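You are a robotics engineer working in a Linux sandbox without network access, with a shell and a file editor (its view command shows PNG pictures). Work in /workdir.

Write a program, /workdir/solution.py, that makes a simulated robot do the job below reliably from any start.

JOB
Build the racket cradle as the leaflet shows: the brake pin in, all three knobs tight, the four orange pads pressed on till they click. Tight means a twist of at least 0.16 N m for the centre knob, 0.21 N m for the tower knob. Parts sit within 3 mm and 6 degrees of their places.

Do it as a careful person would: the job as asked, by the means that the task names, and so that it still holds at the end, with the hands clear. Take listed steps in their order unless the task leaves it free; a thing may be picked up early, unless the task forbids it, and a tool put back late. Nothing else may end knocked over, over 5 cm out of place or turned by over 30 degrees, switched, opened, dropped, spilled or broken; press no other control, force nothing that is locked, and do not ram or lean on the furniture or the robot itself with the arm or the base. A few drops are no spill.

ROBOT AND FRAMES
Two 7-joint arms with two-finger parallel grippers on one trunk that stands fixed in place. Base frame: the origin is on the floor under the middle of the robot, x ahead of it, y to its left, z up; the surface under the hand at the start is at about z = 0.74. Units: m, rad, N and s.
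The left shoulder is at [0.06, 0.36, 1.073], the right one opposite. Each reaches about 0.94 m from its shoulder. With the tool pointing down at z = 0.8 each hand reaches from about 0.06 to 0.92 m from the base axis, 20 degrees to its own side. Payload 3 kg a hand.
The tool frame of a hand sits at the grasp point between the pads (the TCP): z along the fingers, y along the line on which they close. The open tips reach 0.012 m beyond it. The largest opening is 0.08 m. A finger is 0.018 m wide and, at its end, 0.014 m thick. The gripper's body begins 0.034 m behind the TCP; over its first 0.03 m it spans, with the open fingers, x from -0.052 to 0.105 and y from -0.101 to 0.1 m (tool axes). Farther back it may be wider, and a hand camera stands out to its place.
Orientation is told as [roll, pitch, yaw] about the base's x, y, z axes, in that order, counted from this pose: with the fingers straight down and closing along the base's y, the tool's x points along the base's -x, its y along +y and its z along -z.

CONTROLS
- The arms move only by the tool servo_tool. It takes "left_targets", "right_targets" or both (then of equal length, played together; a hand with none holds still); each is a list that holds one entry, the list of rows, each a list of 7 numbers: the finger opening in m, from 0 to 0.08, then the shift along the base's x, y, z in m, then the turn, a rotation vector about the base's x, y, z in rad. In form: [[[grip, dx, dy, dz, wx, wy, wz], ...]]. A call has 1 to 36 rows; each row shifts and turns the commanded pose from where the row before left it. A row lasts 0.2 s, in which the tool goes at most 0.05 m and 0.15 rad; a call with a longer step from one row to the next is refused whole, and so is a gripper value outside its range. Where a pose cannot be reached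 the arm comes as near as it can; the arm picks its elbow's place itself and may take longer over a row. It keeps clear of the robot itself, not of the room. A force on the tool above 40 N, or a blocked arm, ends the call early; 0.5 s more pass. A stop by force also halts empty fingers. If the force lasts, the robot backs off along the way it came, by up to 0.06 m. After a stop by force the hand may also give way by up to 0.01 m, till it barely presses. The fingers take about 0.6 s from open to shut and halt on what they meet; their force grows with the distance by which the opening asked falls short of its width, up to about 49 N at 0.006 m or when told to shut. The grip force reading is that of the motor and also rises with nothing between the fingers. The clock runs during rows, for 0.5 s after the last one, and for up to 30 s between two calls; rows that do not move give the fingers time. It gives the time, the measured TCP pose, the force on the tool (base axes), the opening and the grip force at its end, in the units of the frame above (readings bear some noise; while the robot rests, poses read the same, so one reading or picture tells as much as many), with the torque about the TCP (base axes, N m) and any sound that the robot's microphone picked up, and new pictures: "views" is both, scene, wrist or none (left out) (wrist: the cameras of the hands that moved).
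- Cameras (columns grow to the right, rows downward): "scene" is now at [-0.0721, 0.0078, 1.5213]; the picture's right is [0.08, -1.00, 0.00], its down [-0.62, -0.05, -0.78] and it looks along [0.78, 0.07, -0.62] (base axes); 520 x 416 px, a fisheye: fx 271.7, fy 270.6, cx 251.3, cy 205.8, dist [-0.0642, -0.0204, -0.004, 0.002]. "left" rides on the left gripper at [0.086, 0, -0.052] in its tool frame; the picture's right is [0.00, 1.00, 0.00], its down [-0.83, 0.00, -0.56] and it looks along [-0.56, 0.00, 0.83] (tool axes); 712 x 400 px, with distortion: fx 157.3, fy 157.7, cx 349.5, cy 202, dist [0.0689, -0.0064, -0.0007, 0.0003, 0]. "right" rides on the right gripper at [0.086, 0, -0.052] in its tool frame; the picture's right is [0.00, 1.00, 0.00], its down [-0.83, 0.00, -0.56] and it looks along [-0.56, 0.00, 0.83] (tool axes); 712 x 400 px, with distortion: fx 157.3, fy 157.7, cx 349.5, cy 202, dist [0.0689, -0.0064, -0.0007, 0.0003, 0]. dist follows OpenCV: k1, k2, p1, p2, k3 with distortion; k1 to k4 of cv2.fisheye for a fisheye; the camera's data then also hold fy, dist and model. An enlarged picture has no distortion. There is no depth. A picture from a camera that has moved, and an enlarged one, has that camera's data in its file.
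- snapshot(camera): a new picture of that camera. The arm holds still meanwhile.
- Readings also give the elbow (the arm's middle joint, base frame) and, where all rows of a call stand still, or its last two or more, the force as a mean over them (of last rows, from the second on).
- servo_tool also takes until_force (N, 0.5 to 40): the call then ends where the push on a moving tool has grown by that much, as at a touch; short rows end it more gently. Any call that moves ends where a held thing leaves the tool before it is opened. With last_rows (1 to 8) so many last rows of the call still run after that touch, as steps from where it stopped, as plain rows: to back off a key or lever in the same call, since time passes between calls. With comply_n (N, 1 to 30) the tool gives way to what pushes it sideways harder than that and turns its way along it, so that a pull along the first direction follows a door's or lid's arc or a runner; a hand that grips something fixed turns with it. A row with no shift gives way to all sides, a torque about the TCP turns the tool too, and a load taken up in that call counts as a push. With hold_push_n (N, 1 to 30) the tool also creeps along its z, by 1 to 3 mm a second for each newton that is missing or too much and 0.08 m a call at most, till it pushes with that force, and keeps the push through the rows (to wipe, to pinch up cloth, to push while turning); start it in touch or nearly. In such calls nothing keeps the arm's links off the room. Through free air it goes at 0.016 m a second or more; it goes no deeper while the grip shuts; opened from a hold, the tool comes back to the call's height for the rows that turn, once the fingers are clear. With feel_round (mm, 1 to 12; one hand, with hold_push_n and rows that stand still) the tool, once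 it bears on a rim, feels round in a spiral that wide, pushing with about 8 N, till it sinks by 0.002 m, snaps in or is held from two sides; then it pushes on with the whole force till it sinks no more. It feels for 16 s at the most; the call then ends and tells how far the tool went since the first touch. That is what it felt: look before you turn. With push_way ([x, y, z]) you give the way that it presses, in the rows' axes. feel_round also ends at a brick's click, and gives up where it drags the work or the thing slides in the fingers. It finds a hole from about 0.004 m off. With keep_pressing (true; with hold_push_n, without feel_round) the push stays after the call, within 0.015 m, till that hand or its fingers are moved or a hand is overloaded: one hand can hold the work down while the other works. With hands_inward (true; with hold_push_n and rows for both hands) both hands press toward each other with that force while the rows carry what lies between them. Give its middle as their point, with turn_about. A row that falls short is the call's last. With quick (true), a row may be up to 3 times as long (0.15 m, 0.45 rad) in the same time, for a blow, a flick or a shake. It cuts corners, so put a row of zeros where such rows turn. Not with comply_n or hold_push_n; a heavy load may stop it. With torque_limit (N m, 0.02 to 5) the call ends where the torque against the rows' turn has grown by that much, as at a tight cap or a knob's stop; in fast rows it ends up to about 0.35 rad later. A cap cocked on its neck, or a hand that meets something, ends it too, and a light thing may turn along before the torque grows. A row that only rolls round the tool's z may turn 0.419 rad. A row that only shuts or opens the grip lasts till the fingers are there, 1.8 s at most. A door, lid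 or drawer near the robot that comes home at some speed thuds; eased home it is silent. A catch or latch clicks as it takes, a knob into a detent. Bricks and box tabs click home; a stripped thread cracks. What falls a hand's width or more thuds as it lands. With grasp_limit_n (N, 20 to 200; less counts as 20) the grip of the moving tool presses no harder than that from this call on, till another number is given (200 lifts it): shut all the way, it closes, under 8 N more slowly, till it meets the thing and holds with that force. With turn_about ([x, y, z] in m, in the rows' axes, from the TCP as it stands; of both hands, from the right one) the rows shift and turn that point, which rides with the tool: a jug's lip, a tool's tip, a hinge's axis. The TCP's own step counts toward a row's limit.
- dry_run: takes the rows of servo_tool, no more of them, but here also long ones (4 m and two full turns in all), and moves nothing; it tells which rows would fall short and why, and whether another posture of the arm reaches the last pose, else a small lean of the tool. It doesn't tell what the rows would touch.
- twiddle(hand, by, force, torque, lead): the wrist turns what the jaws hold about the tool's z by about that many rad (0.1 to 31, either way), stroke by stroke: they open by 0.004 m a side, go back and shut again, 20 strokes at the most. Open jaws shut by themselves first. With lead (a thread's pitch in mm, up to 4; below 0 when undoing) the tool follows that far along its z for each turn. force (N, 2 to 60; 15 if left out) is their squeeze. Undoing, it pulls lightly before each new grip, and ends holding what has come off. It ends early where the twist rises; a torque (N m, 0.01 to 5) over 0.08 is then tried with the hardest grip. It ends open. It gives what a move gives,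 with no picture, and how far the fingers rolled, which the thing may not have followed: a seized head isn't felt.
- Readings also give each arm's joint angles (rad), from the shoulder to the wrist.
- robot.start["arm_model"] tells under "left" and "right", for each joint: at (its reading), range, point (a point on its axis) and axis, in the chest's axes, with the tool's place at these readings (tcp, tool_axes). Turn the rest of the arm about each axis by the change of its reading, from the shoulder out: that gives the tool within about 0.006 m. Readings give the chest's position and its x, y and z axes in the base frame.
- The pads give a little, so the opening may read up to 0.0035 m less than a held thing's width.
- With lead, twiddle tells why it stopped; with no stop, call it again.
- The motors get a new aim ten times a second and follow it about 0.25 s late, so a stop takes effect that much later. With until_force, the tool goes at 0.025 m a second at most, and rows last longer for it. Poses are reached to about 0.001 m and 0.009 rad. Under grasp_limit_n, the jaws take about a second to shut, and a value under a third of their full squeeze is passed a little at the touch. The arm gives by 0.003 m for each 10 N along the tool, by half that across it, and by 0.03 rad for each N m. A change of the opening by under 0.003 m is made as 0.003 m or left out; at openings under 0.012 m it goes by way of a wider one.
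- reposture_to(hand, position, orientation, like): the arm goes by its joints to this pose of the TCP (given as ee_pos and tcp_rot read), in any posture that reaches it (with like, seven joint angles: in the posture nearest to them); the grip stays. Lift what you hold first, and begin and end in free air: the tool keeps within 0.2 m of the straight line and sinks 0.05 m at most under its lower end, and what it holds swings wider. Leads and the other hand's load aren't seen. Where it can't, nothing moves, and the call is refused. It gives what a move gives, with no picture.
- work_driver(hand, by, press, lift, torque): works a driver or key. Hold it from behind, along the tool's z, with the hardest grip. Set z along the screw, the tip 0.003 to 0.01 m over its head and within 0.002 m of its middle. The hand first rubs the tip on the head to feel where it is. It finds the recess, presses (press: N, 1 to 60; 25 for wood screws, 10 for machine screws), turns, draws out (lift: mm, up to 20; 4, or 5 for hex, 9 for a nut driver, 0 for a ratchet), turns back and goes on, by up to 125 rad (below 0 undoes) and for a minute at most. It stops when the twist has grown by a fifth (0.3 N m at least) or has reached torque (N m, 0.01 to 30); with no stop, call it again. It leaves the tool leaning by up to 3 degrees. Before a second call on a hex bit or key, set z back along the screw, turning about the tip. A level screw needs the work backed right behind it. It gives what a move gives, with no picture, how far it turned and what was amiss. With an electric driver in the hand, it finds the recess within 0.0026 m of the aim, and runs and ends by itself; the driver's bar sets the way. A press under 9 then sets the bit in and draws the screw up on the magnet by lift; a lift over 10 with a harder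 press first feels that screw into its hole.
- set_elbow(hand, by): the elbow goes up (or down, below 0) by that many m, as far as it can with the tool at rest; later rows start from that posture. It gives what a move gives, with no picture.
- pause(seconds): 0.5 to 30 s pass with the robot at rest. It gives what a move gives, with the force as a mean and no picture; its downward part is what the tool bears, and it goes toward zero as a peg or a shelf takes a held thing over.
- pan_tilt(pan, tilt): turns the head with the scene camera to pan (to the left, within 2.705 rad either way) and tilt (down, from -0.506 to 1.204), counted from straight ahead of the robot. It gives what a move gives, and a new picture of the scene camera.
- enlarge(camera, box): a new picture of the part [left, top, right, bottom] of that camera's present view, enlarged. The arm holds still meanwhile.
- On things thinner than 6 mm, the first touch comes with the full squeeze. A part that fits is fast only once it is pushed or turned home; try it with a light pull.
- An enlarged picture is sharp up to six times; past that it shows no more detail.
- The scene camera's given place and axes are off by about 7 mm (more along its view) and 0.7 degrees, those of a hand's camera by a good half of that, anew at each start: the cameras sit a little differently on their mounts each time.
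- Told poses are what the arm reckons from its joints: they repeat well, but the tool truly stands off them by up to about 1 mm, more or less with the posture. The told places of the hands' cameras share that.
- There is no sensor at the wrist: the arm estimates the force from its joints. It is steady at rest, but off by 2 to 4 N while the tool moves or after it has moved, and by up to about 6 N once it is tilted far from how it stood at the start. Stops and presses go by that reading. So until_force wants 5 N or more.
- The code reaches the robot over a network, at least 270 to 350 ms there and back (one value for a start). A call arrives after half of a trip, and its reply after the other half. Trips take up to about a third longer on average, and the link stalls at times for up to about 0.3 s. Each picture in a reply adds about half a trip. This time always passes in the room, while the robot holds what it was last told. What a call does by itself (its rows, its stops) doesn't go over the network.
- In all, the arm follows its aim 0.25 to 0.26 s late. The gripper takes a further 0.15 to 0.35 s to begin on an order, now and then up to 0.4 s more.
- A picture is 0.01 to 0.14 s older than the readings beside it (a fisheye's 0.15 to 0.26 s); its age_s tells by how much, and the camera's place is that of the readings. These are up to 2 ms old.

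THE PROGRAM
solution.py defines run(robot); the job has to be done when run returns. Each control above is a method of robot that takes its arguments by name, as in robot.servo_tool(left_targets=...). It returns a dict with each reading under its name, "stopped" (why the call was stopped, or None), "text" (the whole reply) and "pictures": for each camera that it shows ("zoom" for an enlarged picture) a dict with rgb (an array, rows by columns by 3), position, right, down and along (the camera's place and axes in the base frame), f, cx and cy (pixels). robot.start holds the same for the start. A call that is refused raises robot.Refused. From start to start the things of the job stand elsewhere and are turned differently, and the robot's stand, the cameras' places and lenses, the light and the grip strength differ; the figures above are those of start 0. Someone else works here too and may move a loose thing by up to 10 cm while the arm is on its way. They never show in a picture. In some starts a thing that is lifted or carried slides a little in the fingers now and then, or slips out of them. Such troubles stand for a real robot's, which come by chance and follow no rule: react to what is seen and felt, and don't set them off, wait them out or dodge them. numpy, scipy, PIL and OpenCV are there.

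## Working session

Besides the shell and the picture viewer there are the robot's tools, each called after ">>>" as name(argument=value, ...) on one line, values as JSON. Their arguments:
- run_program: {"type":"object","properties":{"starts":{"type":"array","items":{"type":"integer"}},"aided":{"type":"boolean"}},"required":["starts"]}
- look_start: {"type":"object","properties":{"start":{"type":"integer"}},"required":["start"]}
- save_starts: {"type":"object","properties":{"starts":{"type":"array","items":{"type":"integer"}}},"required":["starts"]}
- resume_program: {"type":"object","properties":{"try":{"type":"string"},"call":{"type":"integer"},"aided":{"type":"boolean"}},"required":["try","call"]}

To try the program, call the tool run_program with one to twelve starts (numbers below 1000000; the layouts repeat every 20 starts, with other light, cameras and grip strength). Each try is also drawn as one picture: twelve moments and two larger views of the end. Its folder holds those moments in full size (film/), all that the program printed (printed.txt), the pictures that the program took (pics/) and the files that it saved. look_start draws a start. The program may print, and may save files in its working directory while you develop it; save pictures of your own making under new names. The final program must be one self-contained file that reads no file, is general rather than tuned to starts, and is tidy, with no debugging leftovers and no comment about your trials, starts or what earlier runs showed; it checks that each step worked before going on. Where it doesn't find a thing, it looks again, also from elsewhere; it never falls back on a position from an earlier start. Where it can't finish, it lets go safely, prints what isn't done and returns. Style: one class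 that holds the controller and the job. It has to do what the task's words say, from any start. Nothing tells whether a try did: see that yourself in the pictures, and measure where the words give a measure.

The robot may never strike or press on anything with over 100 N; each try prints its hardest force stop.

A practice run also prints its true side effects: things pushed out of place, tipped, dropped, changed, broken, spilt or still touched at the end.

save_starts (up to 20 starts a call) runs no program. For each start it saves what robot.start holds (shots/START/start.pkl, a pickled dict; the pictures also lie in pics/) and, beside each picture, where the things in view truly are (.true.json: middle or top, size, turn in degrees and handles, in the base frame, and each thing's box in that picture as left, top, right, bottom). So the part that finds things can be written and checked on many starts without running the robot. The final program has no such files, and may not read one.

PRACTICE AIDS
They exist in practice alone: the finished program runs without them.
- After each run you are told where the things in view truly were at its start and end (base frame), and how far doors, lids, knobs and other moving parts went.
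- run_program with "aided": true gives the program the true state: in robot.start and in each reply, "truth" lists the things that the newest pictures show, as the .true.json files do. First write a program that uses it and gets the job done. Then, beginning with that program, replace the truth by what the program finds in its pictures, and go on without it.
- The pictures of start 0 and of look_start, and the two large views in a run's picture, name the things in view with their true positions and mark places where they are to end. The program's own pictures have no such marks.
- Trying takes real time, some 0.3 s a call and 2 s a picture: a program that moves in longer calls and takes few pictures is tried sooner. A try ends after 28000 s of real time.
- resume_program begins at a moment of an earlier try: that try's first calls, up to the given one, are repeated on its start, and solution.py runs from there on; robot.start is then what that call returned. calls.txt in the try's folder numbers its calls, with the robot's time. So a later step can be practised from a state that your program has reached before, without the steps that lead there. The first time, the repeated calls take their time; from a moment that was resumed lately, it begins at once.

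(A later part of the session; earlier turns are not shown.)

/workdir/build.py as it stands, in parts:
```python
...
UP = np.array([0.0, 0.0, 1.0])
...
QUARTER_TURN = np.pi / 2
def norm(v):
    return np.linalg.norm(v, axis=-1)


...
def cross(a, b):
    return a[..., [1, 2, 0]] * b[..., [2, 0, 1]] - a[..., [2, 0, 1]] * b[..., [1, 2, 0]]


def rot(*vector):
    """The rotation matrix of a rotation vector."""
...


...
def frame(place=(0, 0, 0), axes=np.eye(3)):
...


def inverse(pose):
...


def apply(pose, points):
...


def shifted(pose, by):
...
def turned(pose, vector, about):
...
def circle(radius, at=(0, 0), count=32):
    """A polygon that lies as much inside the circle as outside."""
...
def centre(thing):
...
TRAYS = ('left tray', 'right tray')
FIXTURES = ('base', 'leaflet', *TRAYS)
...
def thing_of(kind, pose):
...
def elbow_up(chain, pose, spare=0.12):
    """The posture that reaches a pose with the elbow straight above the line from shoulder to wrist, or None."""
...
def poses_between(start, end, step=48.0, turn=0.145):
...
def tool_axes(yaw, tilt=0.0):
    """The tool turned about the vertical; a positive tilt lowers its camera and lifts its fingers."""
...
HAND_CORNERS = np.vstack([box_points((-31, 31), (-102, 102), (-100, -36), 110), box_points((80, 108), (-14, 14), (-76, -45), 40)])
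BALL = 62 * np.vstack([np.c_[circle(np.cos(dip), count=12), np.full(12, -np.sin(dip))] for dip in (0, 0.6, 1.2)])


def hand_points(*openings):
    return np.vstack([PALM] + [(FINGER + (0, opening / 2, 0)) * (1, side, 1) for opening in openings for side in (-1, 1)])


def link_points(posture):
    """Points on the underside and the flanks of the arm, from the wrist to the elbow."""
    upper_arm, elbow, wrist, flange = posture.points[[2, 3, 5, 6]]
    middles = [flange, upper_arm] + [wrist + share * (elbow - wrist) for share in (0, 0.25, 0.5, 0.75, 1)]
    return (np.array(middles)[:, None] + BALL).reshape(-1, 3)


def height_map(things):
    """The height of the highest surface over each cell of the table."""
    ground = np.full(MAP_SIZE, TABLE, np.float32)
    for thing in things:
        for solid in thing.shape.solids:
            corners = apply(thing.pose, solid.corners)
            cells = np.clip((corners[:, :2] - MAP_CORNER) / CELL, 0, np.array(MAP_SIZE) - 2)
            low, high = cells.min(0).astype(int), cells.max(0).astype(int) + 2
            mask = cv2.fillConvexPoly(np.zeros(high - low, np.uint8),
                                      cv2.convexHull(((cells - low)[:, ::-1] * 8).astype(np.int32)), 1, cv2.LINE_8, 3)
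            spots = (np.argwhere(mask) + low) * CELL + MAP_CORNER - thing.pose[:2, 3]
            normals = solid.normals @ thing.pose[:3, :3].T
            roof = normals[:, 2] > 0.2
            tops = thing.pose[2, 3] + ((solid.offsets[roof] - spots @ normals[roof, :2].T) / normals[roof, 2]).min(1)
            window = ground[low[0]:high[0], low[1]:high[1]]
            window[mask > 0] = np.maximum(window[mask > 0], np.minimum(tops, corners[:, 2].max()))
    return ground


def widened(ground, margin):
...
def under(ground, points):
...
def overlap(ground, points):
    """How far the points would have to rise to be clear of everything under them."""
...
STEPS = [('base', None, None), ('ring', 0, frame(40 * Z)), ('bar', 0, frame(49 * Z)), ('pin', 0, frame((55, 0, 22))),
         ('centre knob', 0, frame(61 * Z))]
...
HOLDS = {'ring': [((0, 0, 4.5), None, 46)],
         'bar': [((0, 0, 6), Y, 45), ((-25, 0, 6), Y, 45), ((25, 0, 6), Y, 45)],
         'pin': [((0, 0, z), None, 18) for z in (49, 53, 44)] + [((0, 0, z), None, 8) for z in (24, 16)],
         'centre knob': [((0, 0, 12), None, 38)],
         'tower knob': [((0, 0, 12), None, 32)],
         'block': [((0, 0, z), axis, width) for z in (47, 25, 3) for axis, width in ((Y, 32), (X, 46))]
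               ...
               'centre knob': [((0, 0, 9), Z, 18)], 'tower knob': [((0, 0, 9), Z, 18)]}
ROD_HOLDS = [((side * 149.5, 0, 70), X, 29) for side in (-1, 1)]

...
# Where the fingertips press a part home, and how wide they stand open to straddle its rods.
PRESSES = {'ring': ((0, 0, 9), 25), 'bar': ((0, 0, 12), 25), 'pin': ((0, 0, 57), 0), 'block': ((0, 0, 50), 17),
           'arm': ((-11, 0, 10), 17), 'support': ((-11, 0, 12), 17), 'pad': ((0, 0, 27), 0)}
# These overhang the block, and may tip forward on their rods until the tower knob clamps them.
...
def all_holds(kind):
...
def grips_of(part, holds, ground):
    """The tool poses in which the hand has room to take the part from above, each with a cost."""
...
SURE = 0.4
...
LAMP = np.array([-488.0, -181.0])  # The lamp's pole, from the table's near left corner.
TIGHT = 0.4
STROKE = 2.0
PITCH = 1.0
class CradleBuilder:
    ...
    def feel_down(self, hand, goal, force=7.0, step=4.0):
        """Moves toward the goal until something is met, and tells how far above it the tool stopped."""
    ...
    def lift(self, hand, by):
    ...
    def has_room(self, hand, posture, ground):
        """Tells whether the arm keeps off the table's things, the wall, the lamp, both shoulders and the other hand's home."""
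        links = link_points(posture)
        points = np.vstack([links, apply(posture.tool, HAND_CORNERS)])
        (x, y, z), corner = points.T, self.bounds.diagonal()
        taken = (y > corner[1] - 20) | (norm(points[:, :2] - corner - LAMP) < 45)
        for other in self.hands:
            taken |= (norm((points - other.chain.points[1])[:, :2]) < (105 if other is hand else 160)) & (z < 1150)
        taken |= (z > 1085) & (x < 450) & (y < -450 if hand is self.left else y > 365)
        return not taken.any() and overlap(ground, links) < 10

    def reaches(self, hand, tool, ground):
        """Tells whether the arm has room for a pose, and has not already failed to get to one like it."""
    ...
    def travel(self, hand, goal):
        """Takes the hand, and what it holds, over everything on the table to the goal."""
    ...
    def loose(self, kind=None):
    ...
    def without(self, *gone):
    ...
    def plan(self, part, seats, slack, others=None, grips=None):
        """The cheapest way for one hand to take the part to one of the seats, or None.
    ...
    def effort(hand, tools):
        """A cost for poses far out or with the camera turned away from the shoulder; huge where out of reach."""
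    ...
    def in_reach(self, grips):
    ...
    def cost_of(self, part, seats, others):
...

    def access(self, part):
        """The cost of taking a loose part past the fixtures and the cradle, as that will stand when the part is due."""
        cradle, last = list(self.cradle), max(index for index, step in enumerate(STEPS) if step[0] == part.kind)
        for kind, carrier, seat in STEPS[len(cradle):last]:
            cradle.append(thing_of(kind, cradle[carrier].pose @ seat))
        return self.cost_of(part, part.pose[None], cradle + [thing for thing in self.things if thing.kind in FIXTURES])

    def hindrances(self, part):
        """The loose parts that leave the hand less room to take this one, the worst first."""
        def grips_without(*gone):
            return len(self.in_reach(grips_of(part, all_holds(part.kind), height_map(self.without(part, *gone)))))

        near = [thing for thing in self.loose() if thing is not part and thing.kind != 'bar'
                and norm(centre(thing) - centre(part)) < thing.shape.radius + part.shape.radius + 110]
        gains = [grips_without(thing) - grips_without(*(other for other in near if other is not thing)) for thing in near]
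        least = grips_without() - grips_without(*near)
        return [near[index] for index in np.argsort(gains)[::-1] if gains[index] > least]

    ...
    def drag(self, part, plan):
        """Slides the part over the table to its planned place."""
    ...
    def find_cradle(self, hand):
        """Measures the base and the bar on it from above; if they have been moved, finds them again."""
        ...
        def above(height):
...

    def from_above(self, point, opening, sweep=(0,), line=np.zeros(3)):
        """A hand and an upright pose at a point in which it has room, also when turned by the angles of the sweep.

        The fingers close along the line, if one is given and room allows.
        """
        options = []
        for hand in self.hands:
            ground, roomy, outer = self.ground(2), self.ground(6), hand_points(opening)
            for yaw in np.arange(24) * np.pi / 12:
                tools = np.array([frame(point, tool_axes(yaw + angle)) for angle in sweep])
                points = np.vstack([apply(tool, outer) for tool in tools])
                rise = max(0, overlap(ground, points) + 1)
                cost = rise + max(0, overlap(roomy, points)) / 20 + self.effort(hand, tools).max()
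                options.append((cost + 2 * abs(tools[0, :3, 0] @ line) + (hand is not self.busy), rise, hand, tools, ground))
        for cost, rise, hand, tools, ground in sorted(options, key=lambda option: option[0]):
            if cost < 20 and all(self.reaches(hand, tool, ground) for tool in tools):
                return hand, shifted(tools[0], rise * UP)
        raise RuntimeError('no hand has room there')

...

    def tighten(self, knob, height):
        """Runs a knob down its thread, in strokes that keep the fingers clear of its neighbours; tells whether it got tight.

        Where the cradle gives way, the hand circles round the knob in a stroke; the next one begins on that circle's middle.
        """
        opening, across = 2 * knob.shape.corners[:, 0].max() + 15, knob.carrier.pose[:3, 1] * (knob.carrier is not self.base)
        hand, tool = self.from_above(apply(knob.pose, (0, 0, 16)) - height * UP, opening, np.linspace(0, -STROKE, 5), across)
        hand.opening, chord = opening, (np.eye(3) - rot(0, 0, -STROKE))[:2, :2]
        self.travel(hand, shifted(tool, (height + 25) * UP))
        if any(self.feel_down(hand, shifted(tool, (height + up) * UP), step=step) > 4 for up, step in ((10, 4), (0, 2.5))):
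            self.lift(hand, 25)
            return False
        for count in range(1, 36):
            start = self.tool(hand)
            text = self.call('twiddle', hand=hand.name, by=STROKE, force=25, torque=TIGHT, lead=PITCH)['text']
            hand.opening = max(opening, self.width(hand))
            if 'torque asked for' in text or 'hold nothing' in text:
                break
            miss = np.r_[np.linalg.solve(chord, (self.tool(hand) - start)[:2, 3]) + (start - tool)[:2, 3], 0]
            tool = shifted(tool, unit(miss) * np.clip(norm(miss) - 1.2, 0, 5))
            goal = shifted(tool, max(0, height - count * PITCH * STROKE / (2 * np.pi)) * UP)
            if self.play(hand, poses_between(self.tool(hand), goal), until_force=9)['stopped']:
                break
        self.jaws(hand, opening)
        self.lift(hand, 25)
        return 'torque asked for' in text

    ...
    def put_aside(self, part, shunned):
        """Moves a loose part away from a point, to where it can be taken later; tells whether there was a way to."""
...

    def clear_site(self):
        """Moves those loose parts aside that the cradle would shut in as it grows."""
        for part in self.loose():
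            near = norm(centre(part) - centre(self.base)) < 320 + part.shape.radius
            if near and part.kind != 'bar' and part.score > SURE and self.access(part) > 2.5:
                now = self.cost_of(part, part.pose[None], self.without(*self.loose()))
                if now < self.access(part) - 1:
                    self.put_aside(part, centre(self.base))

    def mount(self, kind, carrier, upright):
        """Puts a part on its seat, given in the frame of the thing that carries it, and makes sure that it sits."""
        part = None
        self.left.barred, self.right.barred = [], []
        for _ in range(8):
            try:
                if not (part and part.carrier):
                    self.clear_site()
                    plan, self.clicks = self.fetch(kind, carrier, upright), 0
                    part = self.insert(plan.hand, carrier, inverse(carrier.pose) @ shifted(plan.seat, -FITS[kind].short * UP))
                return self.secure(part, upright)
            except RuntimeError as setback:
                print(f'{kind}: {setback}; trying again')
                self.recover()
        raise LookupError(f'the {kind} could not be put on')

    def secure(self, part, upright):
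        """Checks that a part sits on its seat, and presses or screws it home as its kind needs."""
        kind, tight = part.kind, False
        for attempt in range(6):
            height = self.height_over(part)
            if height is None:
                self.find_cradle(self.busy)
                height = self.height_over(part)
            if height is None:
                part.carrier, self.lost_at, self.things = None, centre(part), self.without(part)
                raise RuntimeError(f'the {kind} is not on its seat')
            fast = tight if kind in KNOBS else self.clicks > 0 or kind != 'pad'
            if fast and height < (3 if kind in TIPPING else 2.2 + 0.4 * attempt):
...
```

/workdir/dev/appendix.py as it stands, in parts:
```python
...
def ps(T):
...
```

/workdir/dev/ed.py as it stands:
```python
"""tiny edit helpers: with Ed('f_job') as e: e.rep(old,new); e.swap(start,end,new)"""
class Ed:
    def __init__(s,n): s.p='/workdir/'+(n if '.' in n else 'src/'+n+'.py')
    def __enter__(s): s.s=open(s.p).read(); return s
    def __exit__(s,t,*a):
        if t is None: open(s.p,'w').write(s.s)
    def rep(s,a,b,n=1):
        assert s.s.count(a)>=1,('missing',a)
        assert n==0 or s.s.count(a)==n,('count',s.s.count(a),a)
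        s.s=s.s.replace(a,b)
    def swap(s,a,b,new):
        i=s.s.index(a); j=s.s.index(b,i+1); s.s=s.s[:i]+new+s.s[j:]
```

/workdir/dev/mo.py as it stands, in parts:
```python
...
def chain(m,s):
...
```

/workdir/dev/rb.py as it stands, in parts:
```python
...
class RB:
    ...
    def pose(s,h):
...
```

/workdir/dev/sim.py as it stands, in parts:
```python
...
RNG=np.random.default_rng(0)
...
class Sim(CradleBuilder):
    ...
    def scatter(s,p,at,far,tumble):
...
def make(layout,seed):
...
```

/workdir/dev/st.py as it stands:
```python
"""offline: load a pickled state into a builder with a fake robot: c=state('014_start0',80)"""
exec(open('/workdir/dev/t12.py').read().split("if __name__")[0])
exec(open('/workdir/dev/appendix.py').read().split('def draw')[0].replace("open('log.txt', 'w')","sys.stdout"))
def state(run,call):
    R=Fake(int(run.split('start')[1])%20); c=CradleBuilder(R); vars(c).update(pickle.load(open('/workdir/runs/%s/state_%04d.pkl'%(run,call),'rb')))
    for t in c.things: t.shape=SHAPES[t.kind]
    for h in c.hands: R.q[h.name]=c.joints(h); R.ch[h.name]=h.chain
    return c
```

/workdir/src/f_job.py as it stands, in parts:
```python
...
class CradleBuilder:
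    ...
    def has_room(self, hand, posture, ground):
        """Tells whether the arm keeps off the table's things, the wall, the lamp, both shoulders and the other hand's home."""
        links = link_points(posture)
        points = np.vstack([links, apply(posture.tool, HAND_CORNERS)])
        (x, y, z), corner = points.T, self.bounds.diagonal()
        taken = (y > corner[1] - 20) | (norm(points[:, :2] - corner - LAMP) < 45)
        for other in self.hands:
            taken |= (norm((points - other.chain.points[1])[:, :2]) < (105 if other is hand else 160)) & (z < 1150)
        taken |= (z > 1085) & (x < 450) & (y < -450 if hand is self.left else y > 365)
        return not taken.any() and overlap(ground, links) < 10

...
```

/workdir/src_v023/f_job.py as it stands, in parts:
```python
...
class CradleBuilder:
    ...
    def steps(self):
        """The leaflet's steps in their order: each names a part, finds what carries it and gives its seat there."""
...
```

View /tmp/a.png

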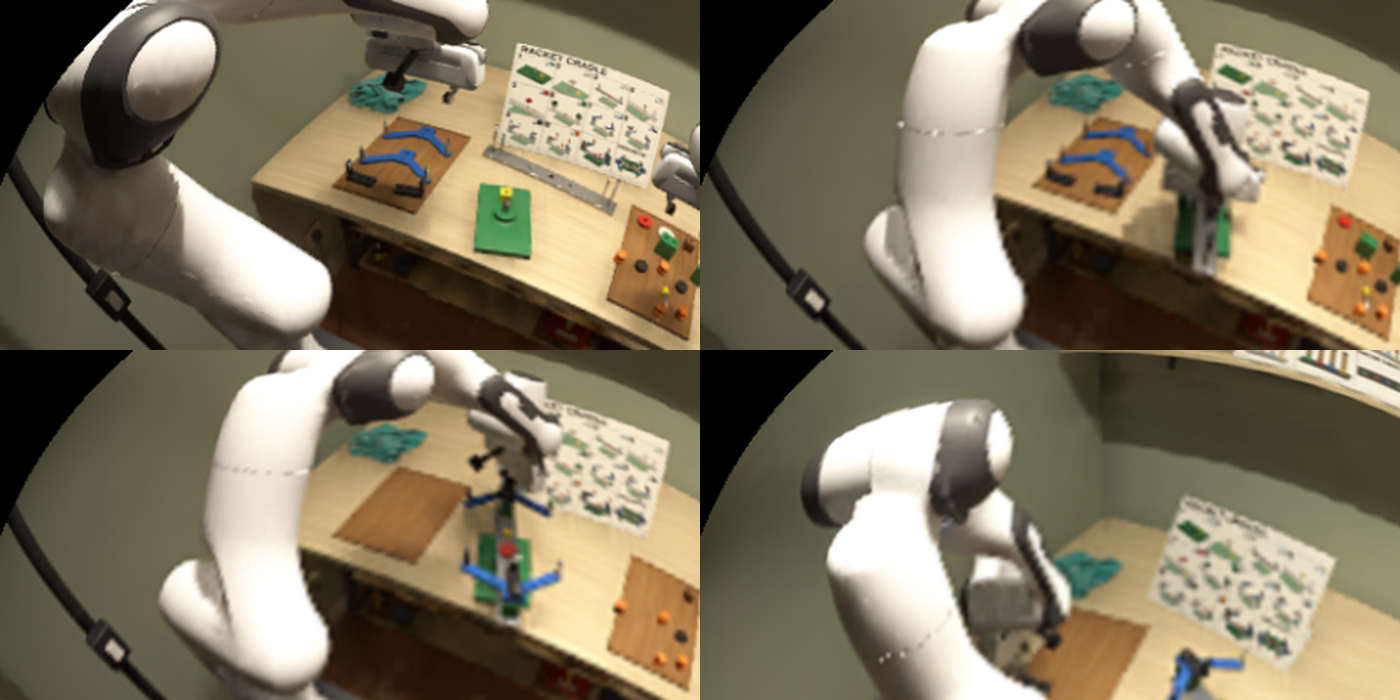

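```bash
cd /workdir; export OMP_NUM_THREADS=1 OPENBLAS_NUM_THREADS=1; cp -r src src_v027
cat > /tmp/e.py <<'E'
exec(open('/workdir/dev/ed.py').read())
with Ed('e_reach') as e:
    e.swap("BALL = 62", "\n\ndef hand_points", """BALL = 58 * np.vstack([np.c_[circle(np.cos(dip), count=count), np.full(count, -np.sin(dip))]
                       for dip, count in ((0, 24), (0.68, 20), (0.98, 14), (1.25, 8), (QUARTER_TURN, 1))])
""")
    e.swap("def link_points", "\n\ndef height_map", '''def link_points(posture):
    """Points on the underside and the flanks of the arm; near the wrist, the forearm bows toward the robot's middle."""
    upper_arm, elbow, wrist, flange = posture.points[[2, 3, 5, 6]]
    inward = posture.axes[5] * posture.axes[0, 2]
    middles = [upper_arm] + [flange - back * posture.tool[:3, 2] for back in (15, 80, 135)]
    middles += [wrist + share * (elbow - wrist) + bow * inward
                for share, bow in ((0, 0), (0, 75), (0.18, 70), (0.36, 40), (0.5, 0), (0.75, 0), (1, 0))]
    return (np.array(middles)[:, None] + BALL).reshape(-1, 3)
''')
    e.rep("ROD_HOLDS = [", "BOSS_HOLDS = [((0, 0, 36), None, 47)]\nROD_HOLDS = [")
    e.rep("'block': ((0, 0, 50), 17),\n           'arm': ((-11, 0, 10), 17), 'support': ((-11, 0, 12), 17)", "'block': ((0, 0, 50), 21),\n           'arm': ((-11, 0, 10), 22), 'support': ((-11, 0, 12), 18)")
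with Ed('f_job') as e:
    e.rep("corner - LAMP) < 45)", "corner - LAMP) < 49)")
    e.rep("overlap(ground, links) < 10", "overlap(ground, links) < 3")
    e.swap("    def access(self, part):", "    def hindrances", '''    def foreseen(self, count):
        """The cradle as it will stand after so many steps."""
        cradle = list(self.cradle)
        for kind, carrier, seat in STEPS[len(cradle):count]:
            cradle.append(thing_of(kind, cradle[carrier].pose @ seat))
        return cradle

    def access(self, part):
        """The cost of taking a loose part past the fixtures and the cradle, as that will stand when the part is due."""
        cradle = self.foreseen(max(index for index, step in enumerate(STEPS) if step[0] == part.kind))
        return self.cost_of(part, part.pose[None], cradle + [thing for thing in self.things if thing.kind in FIXTURES])

''')
    e.swap("    def clear_site(self):", "    def mount(", '''    def clear_site(self):
        """Moves those loose parts aside that the bar would come down on, or that the cradle would shut in as it grows."""
        bar = next(thing for thing in self.foreseen(len(STEPS)) if thing.kind == 'bar')
        for part in self.loose():
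            if part.kind == 'bar' or part.score < SURE or norm(centre(part) - centre(self.base)) > 320 + part.shape.radius:
                continue
            struck = not bar.carrier and overlap(widened(height_map([part]), 12), apply(bar.pose, bar.shape.skin)) > -4
            later = self.access(part)
            if struck or later > 2.5 and later > 1 + self.cost_of(part, part.pose[None], self.without(*self.loose())):
                self.put_aside(part, centre(self.base))

    def place_base(self):
        """Slides the base by its boss, and no further than needed, if a tower knob or a pad would be out of reach on it."""
        base, others = self.base, self.without(self.base)
        late = [thing for thing in self.foreseen(len(STEPS)) if thing.kind in UPRIGHT_REACH]
        seats = apply(inverse(base.pose), np.array([thing.pose[:3, 3] for thing in late]))
        reach = np.array([UPRIGHT_REACH[thing.kind] for thing in late])

        def excess(pose):
            spans = np.array([norm((apply(pose, seats) - hand.chain.points[1])[:, :2]) for hand in self.hands])
            return max(0, np.maximum(reach[:, 0] - spans, spans - reach[:, 1]).min(0).max())

        if excess(base.pose) < 12:
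            return
        ground, options = self.ground(8, height_map(others)), []
        for x, y, turn in itertools.product(range(-56, 57, 14), range(-42, 43, 14), np.linspace(-1.2, 1.2, 25)):
            place = shifted(turned(base.pose, turn * UP, centre(base)), (x, y, 0))
            if place[0, 3] > self.bounds[0, 0] + 90:
                options.append((excess(place) / 8 + (np.hypot(x, y) / 45) ** 2 + (turn / 0.45) ** 2, place))
        grips = grips_of(base, BOSS_HOLDS, height_map(others))
        for _, place in sorted(options, key=lambda option: option[0]):
            if all(overlap(ground, apply(pose, base.shape.skin)) < 1 for pose in poses_between(base.pose, place, 10, 0.08)):
                if plan := self.plan(base, place[None], 1, grips=grips):
                    self.drag(base, plan)
                    return self.find_cradle(plan.hand)

''')
    e.rep("TIGHT = 0.4\n", "UPRIGHT_REACH = {'tower knob': (365, 770), 'pad': (365, 820)}  # From a shoulder, seen from above.\nTIGHT = 0.4\n")
    e.swap("    def from_above(", "    def tighten(", '''    def from_above(self, point, opening, sweep=(0,), line=np.zeros(3), tilts=(0,)):
        """A hand and a pose at a point in which it has room, also when turned by the angles of the sweep.

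        The fingers close along the line, if one is given and room allows.
        """
        ground, roomy, outer, options = self.ground(2), self.ground(6), hand_points(opening), []
        for hand, yaw, tilt in itertools.product(self.hands, np.arange(24) * np.pi / 12, tilts):
            tools = np.array([frame(point, tool_axes(yaw + angle, tilt)) for angle in sweep])
            points = np.vstack([apply(tool, outer) for tool in tools])
            rise = max(0, overlap(ground, points) + 1)
            cost = rise + max(0, overlap(roomy, points)) / 20 + self.effort(hand, tools).max() + 6 * abs(tilt)
            options.append((cost + 2 * abs(tools[0, :3, 0] @ line) + (hand is not self.busy), rise, hand, tools))
        for cost, rise, hand, tools in sorted(options, key=lambda option: option[0]):
            if cost < 20 and all(self.reaches(hand, tool, ground) for tool in tools):
                return hand, shifted(tools[0], rise * UP)
        raise RuntimeError('no hand has room there')

    def press(self, top, opening, force):
        """Presses on the top of a part with the fingertips; a far-stretched arm gives a long way before it bears down."""
        hand, tool = self.from_above(top + 14 * UP, opening, tilts=(0, 0.25, -0.25, 0.5, -0.5))
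        hand.opening = opening
        self.travel(hand, shifted(tool, (35 if opening else 12) * UP))
        self.feel_down(hand, shifted(tool, UP), step=4)
        self.feel_down(hand, shifted(tool, -36 * UP), force=force, step=1.1)
        self.lift(hand, 40)

''')
E
python /tmp/e.py; grep -n "pad" runs/027_start15/log.txt | grep -n "press\|secure" | head -3; grep -n -A6 "> press" runs/027_start15/log.txt | grep "until_force': [23]" | cut -c1-200 | head -12
```

```text
28:1145:  > secure pad(624.7 300.3 894.6 | yaw -8.1 lean 0.1) s0.74 (-66.4 -88.5 40.6 | yaw 0.0 lean 0.0)
35:1169:  < secure pad(625.9 296.6 892.3 | yaw -11.2 lean 0.7) s0.74 
49:1219:  > secure pad(450.8 327.0 891.4 | yaw 50.9 lean 0.2) s0.70 (-66.4 88.5 40.6 | yaw 0.0 lean 0.0)
1160-      #550 t1581 servo_t l 21 {'until_force': 27} (629.3 300.2 930.2 | yaw -0.4 slant 0.8) w0.4 F[1, -1, 8] Tz-0.05 q3 -0.01 ey342 stopped in row 21 (left hand): TOUCH heard: snap
1234-      #583 t1656 servo_t l 21 {'until_force': 27} (451.4 326.1 930.8 | yaw 0.3 slant 0.4) w0.0 F[-1, 2, 8] Tz-0.11 q3 0.01 ey359 stopped in row 20 (left hand): TOUCH heard: snap
1325-      #619 t1718 servo_t r 22 {'until_force': 27} (422.2 142.3 929.9 | yaw 59.9 slant 0.2) w0.0 F[-2, 0, 3] Tz0.01 q3 0.02 ey-205 stopped in row 19 (right hand): TOUCH heard: snap
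1402-      #652 t1786 servo_t r 20 {'until_force': 27} (601.1 112.0 929.0 | yaw 45.0 slant 0.7) w0.0 F[0, -3, 22] Tz0.16 q3 0.01 ey-190  
1416-      #658 t1803 servo_t r 21 {'until_force': 33} (602.1 113.5 929.1 | yaw 44.9 slant 0.7) w0.0 F[-1, -2, 21] Tz0.17 q3 -0.35 ey-156  
1430-      #664 t1821 servo_t r 21 {'until_force': 39} (603.8 113.6 929.0 | yaw 44.6 slant 0.5) w0.0 F[1, -3, 22] Tz0.21 q3 0.01 ey-188  
1444-      #670 t1838 servo_t r 21 {'until_force': 39} (603.4 113.3 928.8 | yaw 44.6 slant 0.7) w0.0 F[-2, -3, 23] Tz0.22 q3 0.01 ey-188  
1458-      #676 t1856 servo_t r 22 {'until_force': 39} (604.9 114.1 928.8 | yaw 44.9 slant 0.9) w0.0 F[-1, -2, 24] Tz0.20 q3 0.00 ey-188  
```

```bash
cd /workdir/dev; export OMP_NUM_THREADS=1 OPENBLAS_NUM_THREADS=1; cat t12.py | head -30; time python sim.py 0-19 0
```

```text
"""offline: random travels with a fake robot that follows min-norm IK"""
exec(open('/workdir/dev/vis.py').read())
import pickle
class Fake:
    class Refused(Exception): pass
    def __init__(s,n):
        s.start=pickle.load(open(f'/workdir/shots/{n}/start.pkl','rb')); s.ch={h:arm_chain(s.start['arm_model'][h],s.start) for h in('left','right')}
        s.q={h:np.array(s.start[h+'_joint angles']) for h in s.ch}; s.n=[0,0]; s.ey=[]
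    def reply(s,h):
        T,P,_=forward(s.ch[h],s.q[h]); s.ey.append(P[3][1])
        return {h+'_ee_pos':T[:3,3]/1e3,h+'_tcp_rot':Rotation.from_matrix(T[:3,:3]@FINGERS_DOWN).as_euler('xyz'),h+'_joint angles':s.q[h],'stopped':None,'text':''}
    def servo_tool(s,**a):
        h='left' if 'left_targets' in a else 'right'; T=forward(s.ch[h],s.q[h])[0]; s.n[0]+=1
        for r in a[h+'_targets'][0]:
            T=frame(T[:3,3]+np.array(r[1:4])*1e3,rot(*r[4:])@T[:3,:3]); p=solve(s.ch[h],s.q[h],T,-.01)
            if p: s.q[h]=p.joints
        return dict(s.reply(h),**{h+'_gripper_width':r[0]})
    def reposture_to(s,hand,like,**a):
        s.q[hand]=np.array(like); s.n[1]+=1; return s.reply(hand)
if __name__=='__main__':
  R=Fake(0); c=CradleBuilder(R); c.things=true_things(0)+[thing_of('leaflet',frame((765,120,740)))]; c.bounds=np.array([(287,-600),(1100,746.)])
  rng=np.random.default_rng(0); bad=0; n=0; t0=time.process_time()
  for i in range(300):
    h=c.hands[i//5%2]; y=rng.uniform(-50,520) if h is c.left else rng.uniform(-400,330)
    G=frame((rng.uniform(300,780),y,rng.uniform(850,1000)),tool_axes(rng.uniform(-3.1,3.1),rng.choice([0,0,0.3,-.3,.7])))
    if not c.reaches(h,G,c.ground(10)) or overlap(c.ground(10),apply(G,hand_points(80)))>-8: continue
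    n+=1
    try: c.travel(h,G)
    except RuntimeError as e: bad+=1; print(e,c.tool(h)[:3,3].round(),c.joints(h).round(2),G[:3,3].round(),elbow_up(h.chain,G).joints.round(2))
  print(n,bad,R.n,max(R.ey),(time.process_time()-t0)/n)
0/0 ok cpu20 calls[331, 30] puts1   
1/0 ok cpu22 calls[322, 30] puts0 ['pad']  
2/0 ok cpu20 calls[306, 31] puts0   
3/0 ok cpu24 calls[337, 47] puts2   
4/0 ok cpu19 calls[306, 28] puts0   
5/0 FAIL@10 cpu13 calls[193, 22] puts0  {'tower knob: no hand has room there': 8, 'Stopped: the tower knob could not be put on': 1} []
6/0 ok cpu17 calls[310, 28] puts0   
7/0 ok cpu21 calls[334, 25] puts0   
8/0 ok cpu24 calls[325, 20] puts0   
9/0 ok cpu33 calls[340, 20] puts1   
10/0 ok cpu25 calls[314, 21] puts0   
11/0 ok cpu26 calls[336, 32] puts1   
12/0 ok cpu30 calls[317, 30] puts0   
13/0 ok cpu40 calls[373, 41] puts103 ['pad', 'pad', 'pad', 'pad']  
14/0 ok cpu22 calls[326, 41] puts1 ['pad']  
15/0 ok cpu24 calls[310, 34] puts0   
16/0 ok cpu37 calls[342, 39] puts101   
17/0 ok cpu56 calls[345, 31] puts2 ['pad']  
18/0 ok cpu28 calls[332, 27] puts1   
19/0 ok cpu30 calls[342, 28] puts2   
19 of 20
real	4m37.011s
user	8m24.118s
sys	0m27.796s
```

```bash
cd /workdir/dev; export OMP_NUM_THREADS=1 OPENBLAS_NUM_THREADS=1; cat > /tmp/t3.py <<'E'
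import sys; sys.argv=['x']
__name__='x'
exec(open('/workdir/dev/sim.py').read())
c=make(5,0); cr=c.foreseen(13); k=min([t for t in cr if t.kind=='tower knob'],key=lambda t:t.pose[0,3]); c.things=cr+[t for t in c.things if t.kind in FIXTURES]
p=apply(k.pose,(0,0,16)); print(p); h=c.right; g=c.ground(2)
for y in np.arange(12)*np.pi/6:
    T=frame(p,tool_axes(y)); P=elbow_up(h.chain,T)
    if not P: print(round(y,1),None); continue
    L=link_points(P).reshape(11,-1,3); d=norm((L-c.left.chain.points[1])[...,:2]); 
    H=apply(T,HAND_CORNERS)
    print(round(y,1),d.min(1).round().astype(int).tolist(),int(norm((H-c.left.chain.points[1])[:,:2]).min()),round(overlap(g,L.reshape(-1,3))),L[...,1].max().round(),L[4:6,:,2].max().round(),c.has_room(h,P,g))
E
python /tmp/t3.py
```

```text
[328.35370979 269.69980189 888.99901772]
0.0 [499, 225, 225, 225, 232, 160, 190, 250, 312, 373, 442] 177 -53 327.0 1096.0 False
0.5 [499, 225, 225, 225, 232, 160, 190, 250, 312, 373, 442] 191 -53 327.0 1096.0 False
1.0 [499, 225, 225, 225, 232, 160, 190, 250, 312, 373, 442] 177 -53 327.0 1096.0 False
1.6 [499, 225, 225, 225, 232, 160, 190, 250, 312, 373, 442] 176 -53 327.0 1096.0 False
2.1 [499, 225, 225, 225, 232, 160, 190, 250, 312, 373, 442] 200 -53 327.0 1096.0 False
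2.6 [499, 225, 225, 225, 232, 160, 190, 250, 312, 373, 442] 250 -53 327.0 1096.0 False
3.1 [499, 225, 225, 225, 232, 160, 190, 250, 312, 373, 442] 237 -53 327.0 1096.0 False
3.7 [499, 225, 225, 225, 232, 160, 190, 250, 312, 373, 441] 191 -53 327.0 1096.0 False
4.2 [499, 225, 225, 225, 232, 160, 190, 250, 312, 373, 441] 177 -53 327.0 1096.0 False
4.7 None
5.2 None
5.8 [499, 225, 225, 225, 232, 160, 190, 250, 312, 373, 441] 174 -53 327.0 1096.0 False
```

```bash
cd /workdir; sed -i 's/(105 if other is hand else 160)/(105 if other is hand else 140)/' src/f_job.py; for r in runs/02[1357]_start*; do [ -f $r/log.txt ] && awk -v r=$r '/#[0-9]+ t.*(left the tool|w0\.[0-9] .*thud)/ {l=$0} /RuntimeError the .* slipped/ && !f {f=1; match(l,/\([^|]*\|/); printf "%s %s %s", r, substr(l,RSTART,RLENGTH), $4} f==1 && /TRUE/ {print " =>", substr($0,index($0,"TRUE")+5,110); f=2} /> (fetch|insert|take)/ && f==2 {f=0}' $r/log.txt; done; cat runs/02[357]_start*/printed.txt | grep -o "[a-z ]*: the .*; trying" | sort | uniq -c | sort -rn | head -20
```

```text
runs/021_start1 (579.6 -113.2 949.9 | tower => knob (760, -309, 757) y179 t0; knob (600, -134, 763) y-124 t90
runs/021_start1 (602.2 -136.4 863.7 | tower => knob (621, -148, 757) y-144 t180
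runs/023_start5 (583.1 -217.0 839.0 | ring => ring (584, -217, 752) y-162 t0
runs/027_start1 (544.8 547.7 939.7 | support => support (575, 754, 752) y114 t95
runs/027_start11 (631.9 -235.1 869.1 | tower => knob (630, -236, 757) y168 t0
runs/027_start18 (503.9 360.2 933.4 | support => support (561, 348, 756) y166 t106
runs/027_start19 (537.6 393.8 935.2 | arm => block (570, 51, 826) y-83 t0; arm (592, 386, 780) y154 t15; bar (551, 198, 839) y-83 t0; block (533, 346, 826)
      8 tower knob: the right arm cannot change its posture: it found no way there; nothing moved; trying
      7 tower knob: the tower knob does not go on; trying
      6 pin: the left hand finds no place to look from; trying
      5 bar: the left arm finds no way; trying
      4 arm: the left arm finds no way; trying
      3 support: the support has slid too far in the fingers; trying
      3 bar: the fingers met something on their way to the bar; trying
      2 support: the support slipped out of the fingers; trying
      2 centre knob: the centre knob has moved; trying
      2 arm: the arm has moved; trying
      1 tower knob: the tower knob slipped out of the fingers; trying
      1 tower knob: the tower knob is not on its seat; trying
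      1 support: the support is not where it was; trying
      1 support: the left arm finds no way; trying
      1 ring: the ring slipped out of the fingers; trying
      1 ring: the ring is not where it was; trying
      1 ring: the fingers missed the ring; trying
      1 pin: the pin is not where it was; trying
      1 pin: the pin is not on its seat; trying
      1 pin: the pin has slid too far in the fingers; trying
```

```bash
cd /workdir/dev; export OMP_NUM_THREADS=1 OPENBLAS_NUM_THREADS=1; cat > drop.py <<'E'
"""drop.py n: random drops at random steps; keeps the states in which the part has no grip -> /tmp/stuck.pkl"""
import sys; ARG=sys.argv[1:]; sys.argv=['x']
__name__='x'
exec(open('/workdir/dev/sim.py').read())
def dropped(L,seed):
    global RNG
    c=make(L,0); RNG=np.random.default_rng(seed*100+L); c.move_step=c.drop_step=None
    step=RNG.choice([1,3,4,5,6,7,8,9,10,11,12,13,14,15,16]); cr=c.foreseen(step+1)
    for t,(k,car,seat) in list(zip(cr,STEPS))[1:step]:
        t.carrier,t.seat=cr[car],seat; c.things=c.without(c.loose(k)[0])+[t]; c.cradle.append(t)
    p=c.loose(STEPS[step][0])[0]; a,b=centre(p),centre(cr[step])
    c.scatter(p,a+max(0,RNG.uniform(-1.5,1))*(b-a),RNG.choice([60,120,250]),True)
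    c.step=step-1
    return c,p,step
def go(a):
    c,p,step=dropped(*a)
    if c.in_reach(grips_of(p,all_holds(p.kind),height_map(c.without(p)))): return a,'ok'
    if c.hindrances(p): return a,'hindered'
    return a,'%s %s base %s wall %d'%(p.kind,ps(p.pose),apply(inverse(c.base.pose),centre(p))[:2].round(),c.bounds[1,1]-centre(p)[1])
if ARG and ARG[0].isdigit():
    n=collections.Counter(); stuck=[]
    for a in [(L,s) for s in range(int(ARG[0])) for L in range(20)]:
        a,r=go(a); n[r if len(r)<9 else 'stuck']+=1
        if len(r)>8: print(a,r); stuck.append(a)
    print(n); pickle.dump(stuck,open('/workdir/dev/stuck.pkl','wb'))
E
time python drop.py 15
```

```text
(7, 0) pad (527.1 -2.0 761.5 | yaw 109.0 lean 0.0) base [  8. -45.] wall 727
(8, 0) tower knob (324.3 -98.8 758.0 | yaw -174.5 lean 180.0) base [-161.  -66.] wall 822
(9, 0) arm (897.3 447.5 755.8 | yaw 173.8 lean 149.0) base [-417.  416.] wall 341
(12, 0) tower knob (794.7 62.7 740.0 | yaw -43.3 lean 0.0) base [150. -83.] wall 716
(13, 0) pad (842.2 -28.4 767.0 | yaw -19.4 lean 180.0) base [ 42. 157.] wall 795
(14, 0) centre knob (896.0 79.1 758.6 | yaw -91.5 lean 90.0) base [307.   3.] wall 737
(7, 1) pin (535.3 -88.7 749.0 | yaw 27.5 lean 90.0) base [120. -67.] wall 839
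(11, 1) support (550.9 360.4 748.0 | yaw 39.3 lean 0.0) base [-159.   75.] wall 425
(18, 1) arm (651.3 58.4 755.8 | yaw -166.8 lean 149.0) base [  84. -135.] wall 709
(9, 2) tower knob (563.2 -157.7 763.7 | yaw -93.4 lean 90.0) base [187.  37.] wall 941
(16, 2) pad (851.8 14.3 740.0 | yaw -11.2 lean 0.0) base [210. 120.] wall 810
(3, 3) arm (654.5 451.5 763.8 | yaw -141.3 lean 149.0) base [-305.   -0.] wall 307
(4, 3) pad (438.2 125.0 788.5 | yaw -116.6 lean 180.0) base [27. 39.] wall 605
(1, 4) arm (786.8 425.6 763.8 | yaw 40.5 lean 149.0) base [  95. -311.] wall 386
(2, 4) tower knob (595.2 11.8 755.7 | yaw 10.7 lean 90.0) base [-71. 116.] wall 715
(5, 4) arm (619.6 599.3 755.8 | yaw -93.5 lean 149.0) base [ 271. -460.] wall 135
(8, 4) arm (442.6 395.0 763.8 | yaw 173.5 lean 149.0) base [118. 366.] wall 333
(18, 4) support (759.3 228.9 753.0 | yaw -88.1 lean 90.0) base [181.  22.] wall 529
(5, 5) pad (366.3 -11.8 752.0 | yaw 106.3 lean 90.0) base [-90. 131.] wall 783
(11, 5) pad (749.0 -319.9 760.0 | yaw -155.9 lean 90.0) base [ 447. -249.] wall 1080
(14, 5) pad (795.2 180.6 740.0 | yaw -52.2 lean 0.0) base [178.  49.] wall 636
(2, 6) centre knob (586.4 70.7 780.1 | yaw 172.4 lean 90.0) base [-47.  42.] wall 639
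(6, 6) tower knob (543.5 57.7 740.0 | yaw 16.0 lean 0.0) base [122. 105.] wall 722
(16, 6) arm (755.1 241.4 755.8 | yaw 142.8 lean 149.0) base [  2. 161.] wall 608
(10, 7) arm (502.1 443.4 763.8 | yaw -173.1 lean 149.0) base [-376.  -64.] wall 330
(12, 7) pin (810.9 -240.8 749.0 | yaw 162.7 lean 90.0) base [  50. -341.] wall 993
(15, 7) arm (612.6 523.8 763.8 | yaw -13.2 lean 149.0) base [-316.    4.] wall 291
(16, 7) arm (804.4 107.0 755.8 | yaw -84.3 lean 149.0) base [ 69. 139.] wall 676
(4, 8) arm (648.7 234.8 755.8 | yaw 166.1 lean 149.0) base [-239.   82.] wall 505
(6, 8) arm (728.2 375.4 763.8 | yaw -24.0 lean 149.0) base [-242.  142.] wall 387
(9, 8) arm (513.0 345.8 763.8 | yaw -64.9 lean 149.0) base [-353.  -26.] wall 401
(19, 8) pad (568.5 0.7 740.0 | yaw 27.8 lean 0.0) base [-199.   -1.] wall 829
(1, 9) tower knob (508.2 82.3 755.7 | yaw -92.8 lean 90.0) base [16. 88.] wall 702
(2, 9) pad (514.3 95.2 761.5 | yaw -79.3 lean 0.0) base [28. 41.] wall 623
(7, 9) arm (576.1 392.8 763.8 | yaw -173.1 lean 149.0) base [-329.  189.] wall 327
(19, 9) arm (766.0 277.8 755.8 | yaw -47.4 lean 149.0) base [  92. -196.] wall 522
(3, 11) arm (735.7 487.1 763.8 | yaw 64.0 lean 149.0) base [-280.   32.] wall 334
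(13, 11) pad (697.1 -127.3 760.0 | yaw -177.0 lean 90.0) base [169.  44.] wall 880
(14, 11) centre knob (715.6 112.4 758.6 | yaw -102.7 lean 90.0) base [131. -51.] wall 702
(11, 12) pad (782.4 97.0 767.0 | yaw -160.6 lean 180.0) base [193.  68.] wall 676
(4, 13) pad (453.0 232.3 788.5 | yaw -26.1 lean 180.0) base [-41. -45.] wall 497
(7, 13) centre knob (865.1 44.7 758.6 | yaw 126.9 lean 90.0) base [ 90. 294.] wall 675
(8, 13) tower knob (449.5 -43.2 777.2 | yaw 24.1 lean 90.0) base [-25. -53.] wall 774
(9, 13) tower knob (552.9 77.1 777.2 | yaw 80.3 lean 90.0) base [-46.  43.] wall 709
(19, 13) arm (620.3 461.6 763.8 | yaw -125.3 lean 149.0) base [ 286. -119.] wall 335
(7, 14) tower knob (709.2 -71.7 758.0 | yaw 69.5 lean 180.0) base [141.  97.] wall 797
(16, 14) ring (829.0 -84.4 740.0 | yaw -169.8 lean 0.0) base [286.  53.] wall 909
Counter({'ok': 253, 'stuck': 47})
real	1m29.763s
user	1m21.529s
sys	0m8.202s
```

```bash
cd /workdir/dev; export OMP_NUM_THREADS=1 OPENBLAS_NUM_THREADS=1; cat > /tmp/t4.py <<'E'
import sys; sys.argv=['x']
exec(open('/workdir/dev/drop.py').read())
c,p,step=dropped(8,4)
print(ps(p.pose), apply(p.pose,p.shape.corners)[:,2].min())
for hold in all_holds('arm'):
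    g=grips_of(p,[hold],height_map([t for t in c.things if t.kind in TRAYS])); print(hold,len(g),apply(p.pose,hold[0]).round())
point,axis,width=HOLDS['arm'][1]; line=p.pose[:3,:3]@axis; down=-UP
own=widened(height_map([p]),2); tr=height_map([t for t in c.things if t.kind in TRAYS])
for tilt in (-.82,-.55,-.2,0,.2,.55,.82):
    along=rot(*tilt*line)@down; tool=frame(apply(p.pose,point),np.column_stack([cross(line,along),line,along]))
    P=apply(tool,hand_points(width+10)); o=under(own,P)-P[:,2]
    print(tilt,round(o.max(),1),hand_points(width+10)[o.argmax()].round(),round(overlap(tr,P),1))
E
python /tmp/t4.py
```

```text
(442.6 395.0 763.8 | yaw 173.5 lean 149.0) 748.0004169593306
((-10, 0, 5), array([1., 0., 0.]), 48) 0 [454. 394. 765.]
((3, 0, 5), array([0., 1., 0.]), 40) 0 [443. 395. 758.]
((-66.4, -88.5, 28), None, 12) 0 [503. 299. 774.]
((-66.4, 88.5, 28), None, 12) 0 [524. 475. 774.]
-0.82 30.3 [108. -14. -45.] 38.3
-0.55 21.6 [ -9. -30.  12.] 12.1
-0.2 24.4 [-9. 30. 12.] 3.6
0 24.4 [-9. 25. 12.] 2.0
0.2 20.9 [ -9. -25.   7.] 3.6
0.55 15.2 [-9. 25. -2.] 5.0
0.82 27.7 [-31.  81. -58.] 4.8
```

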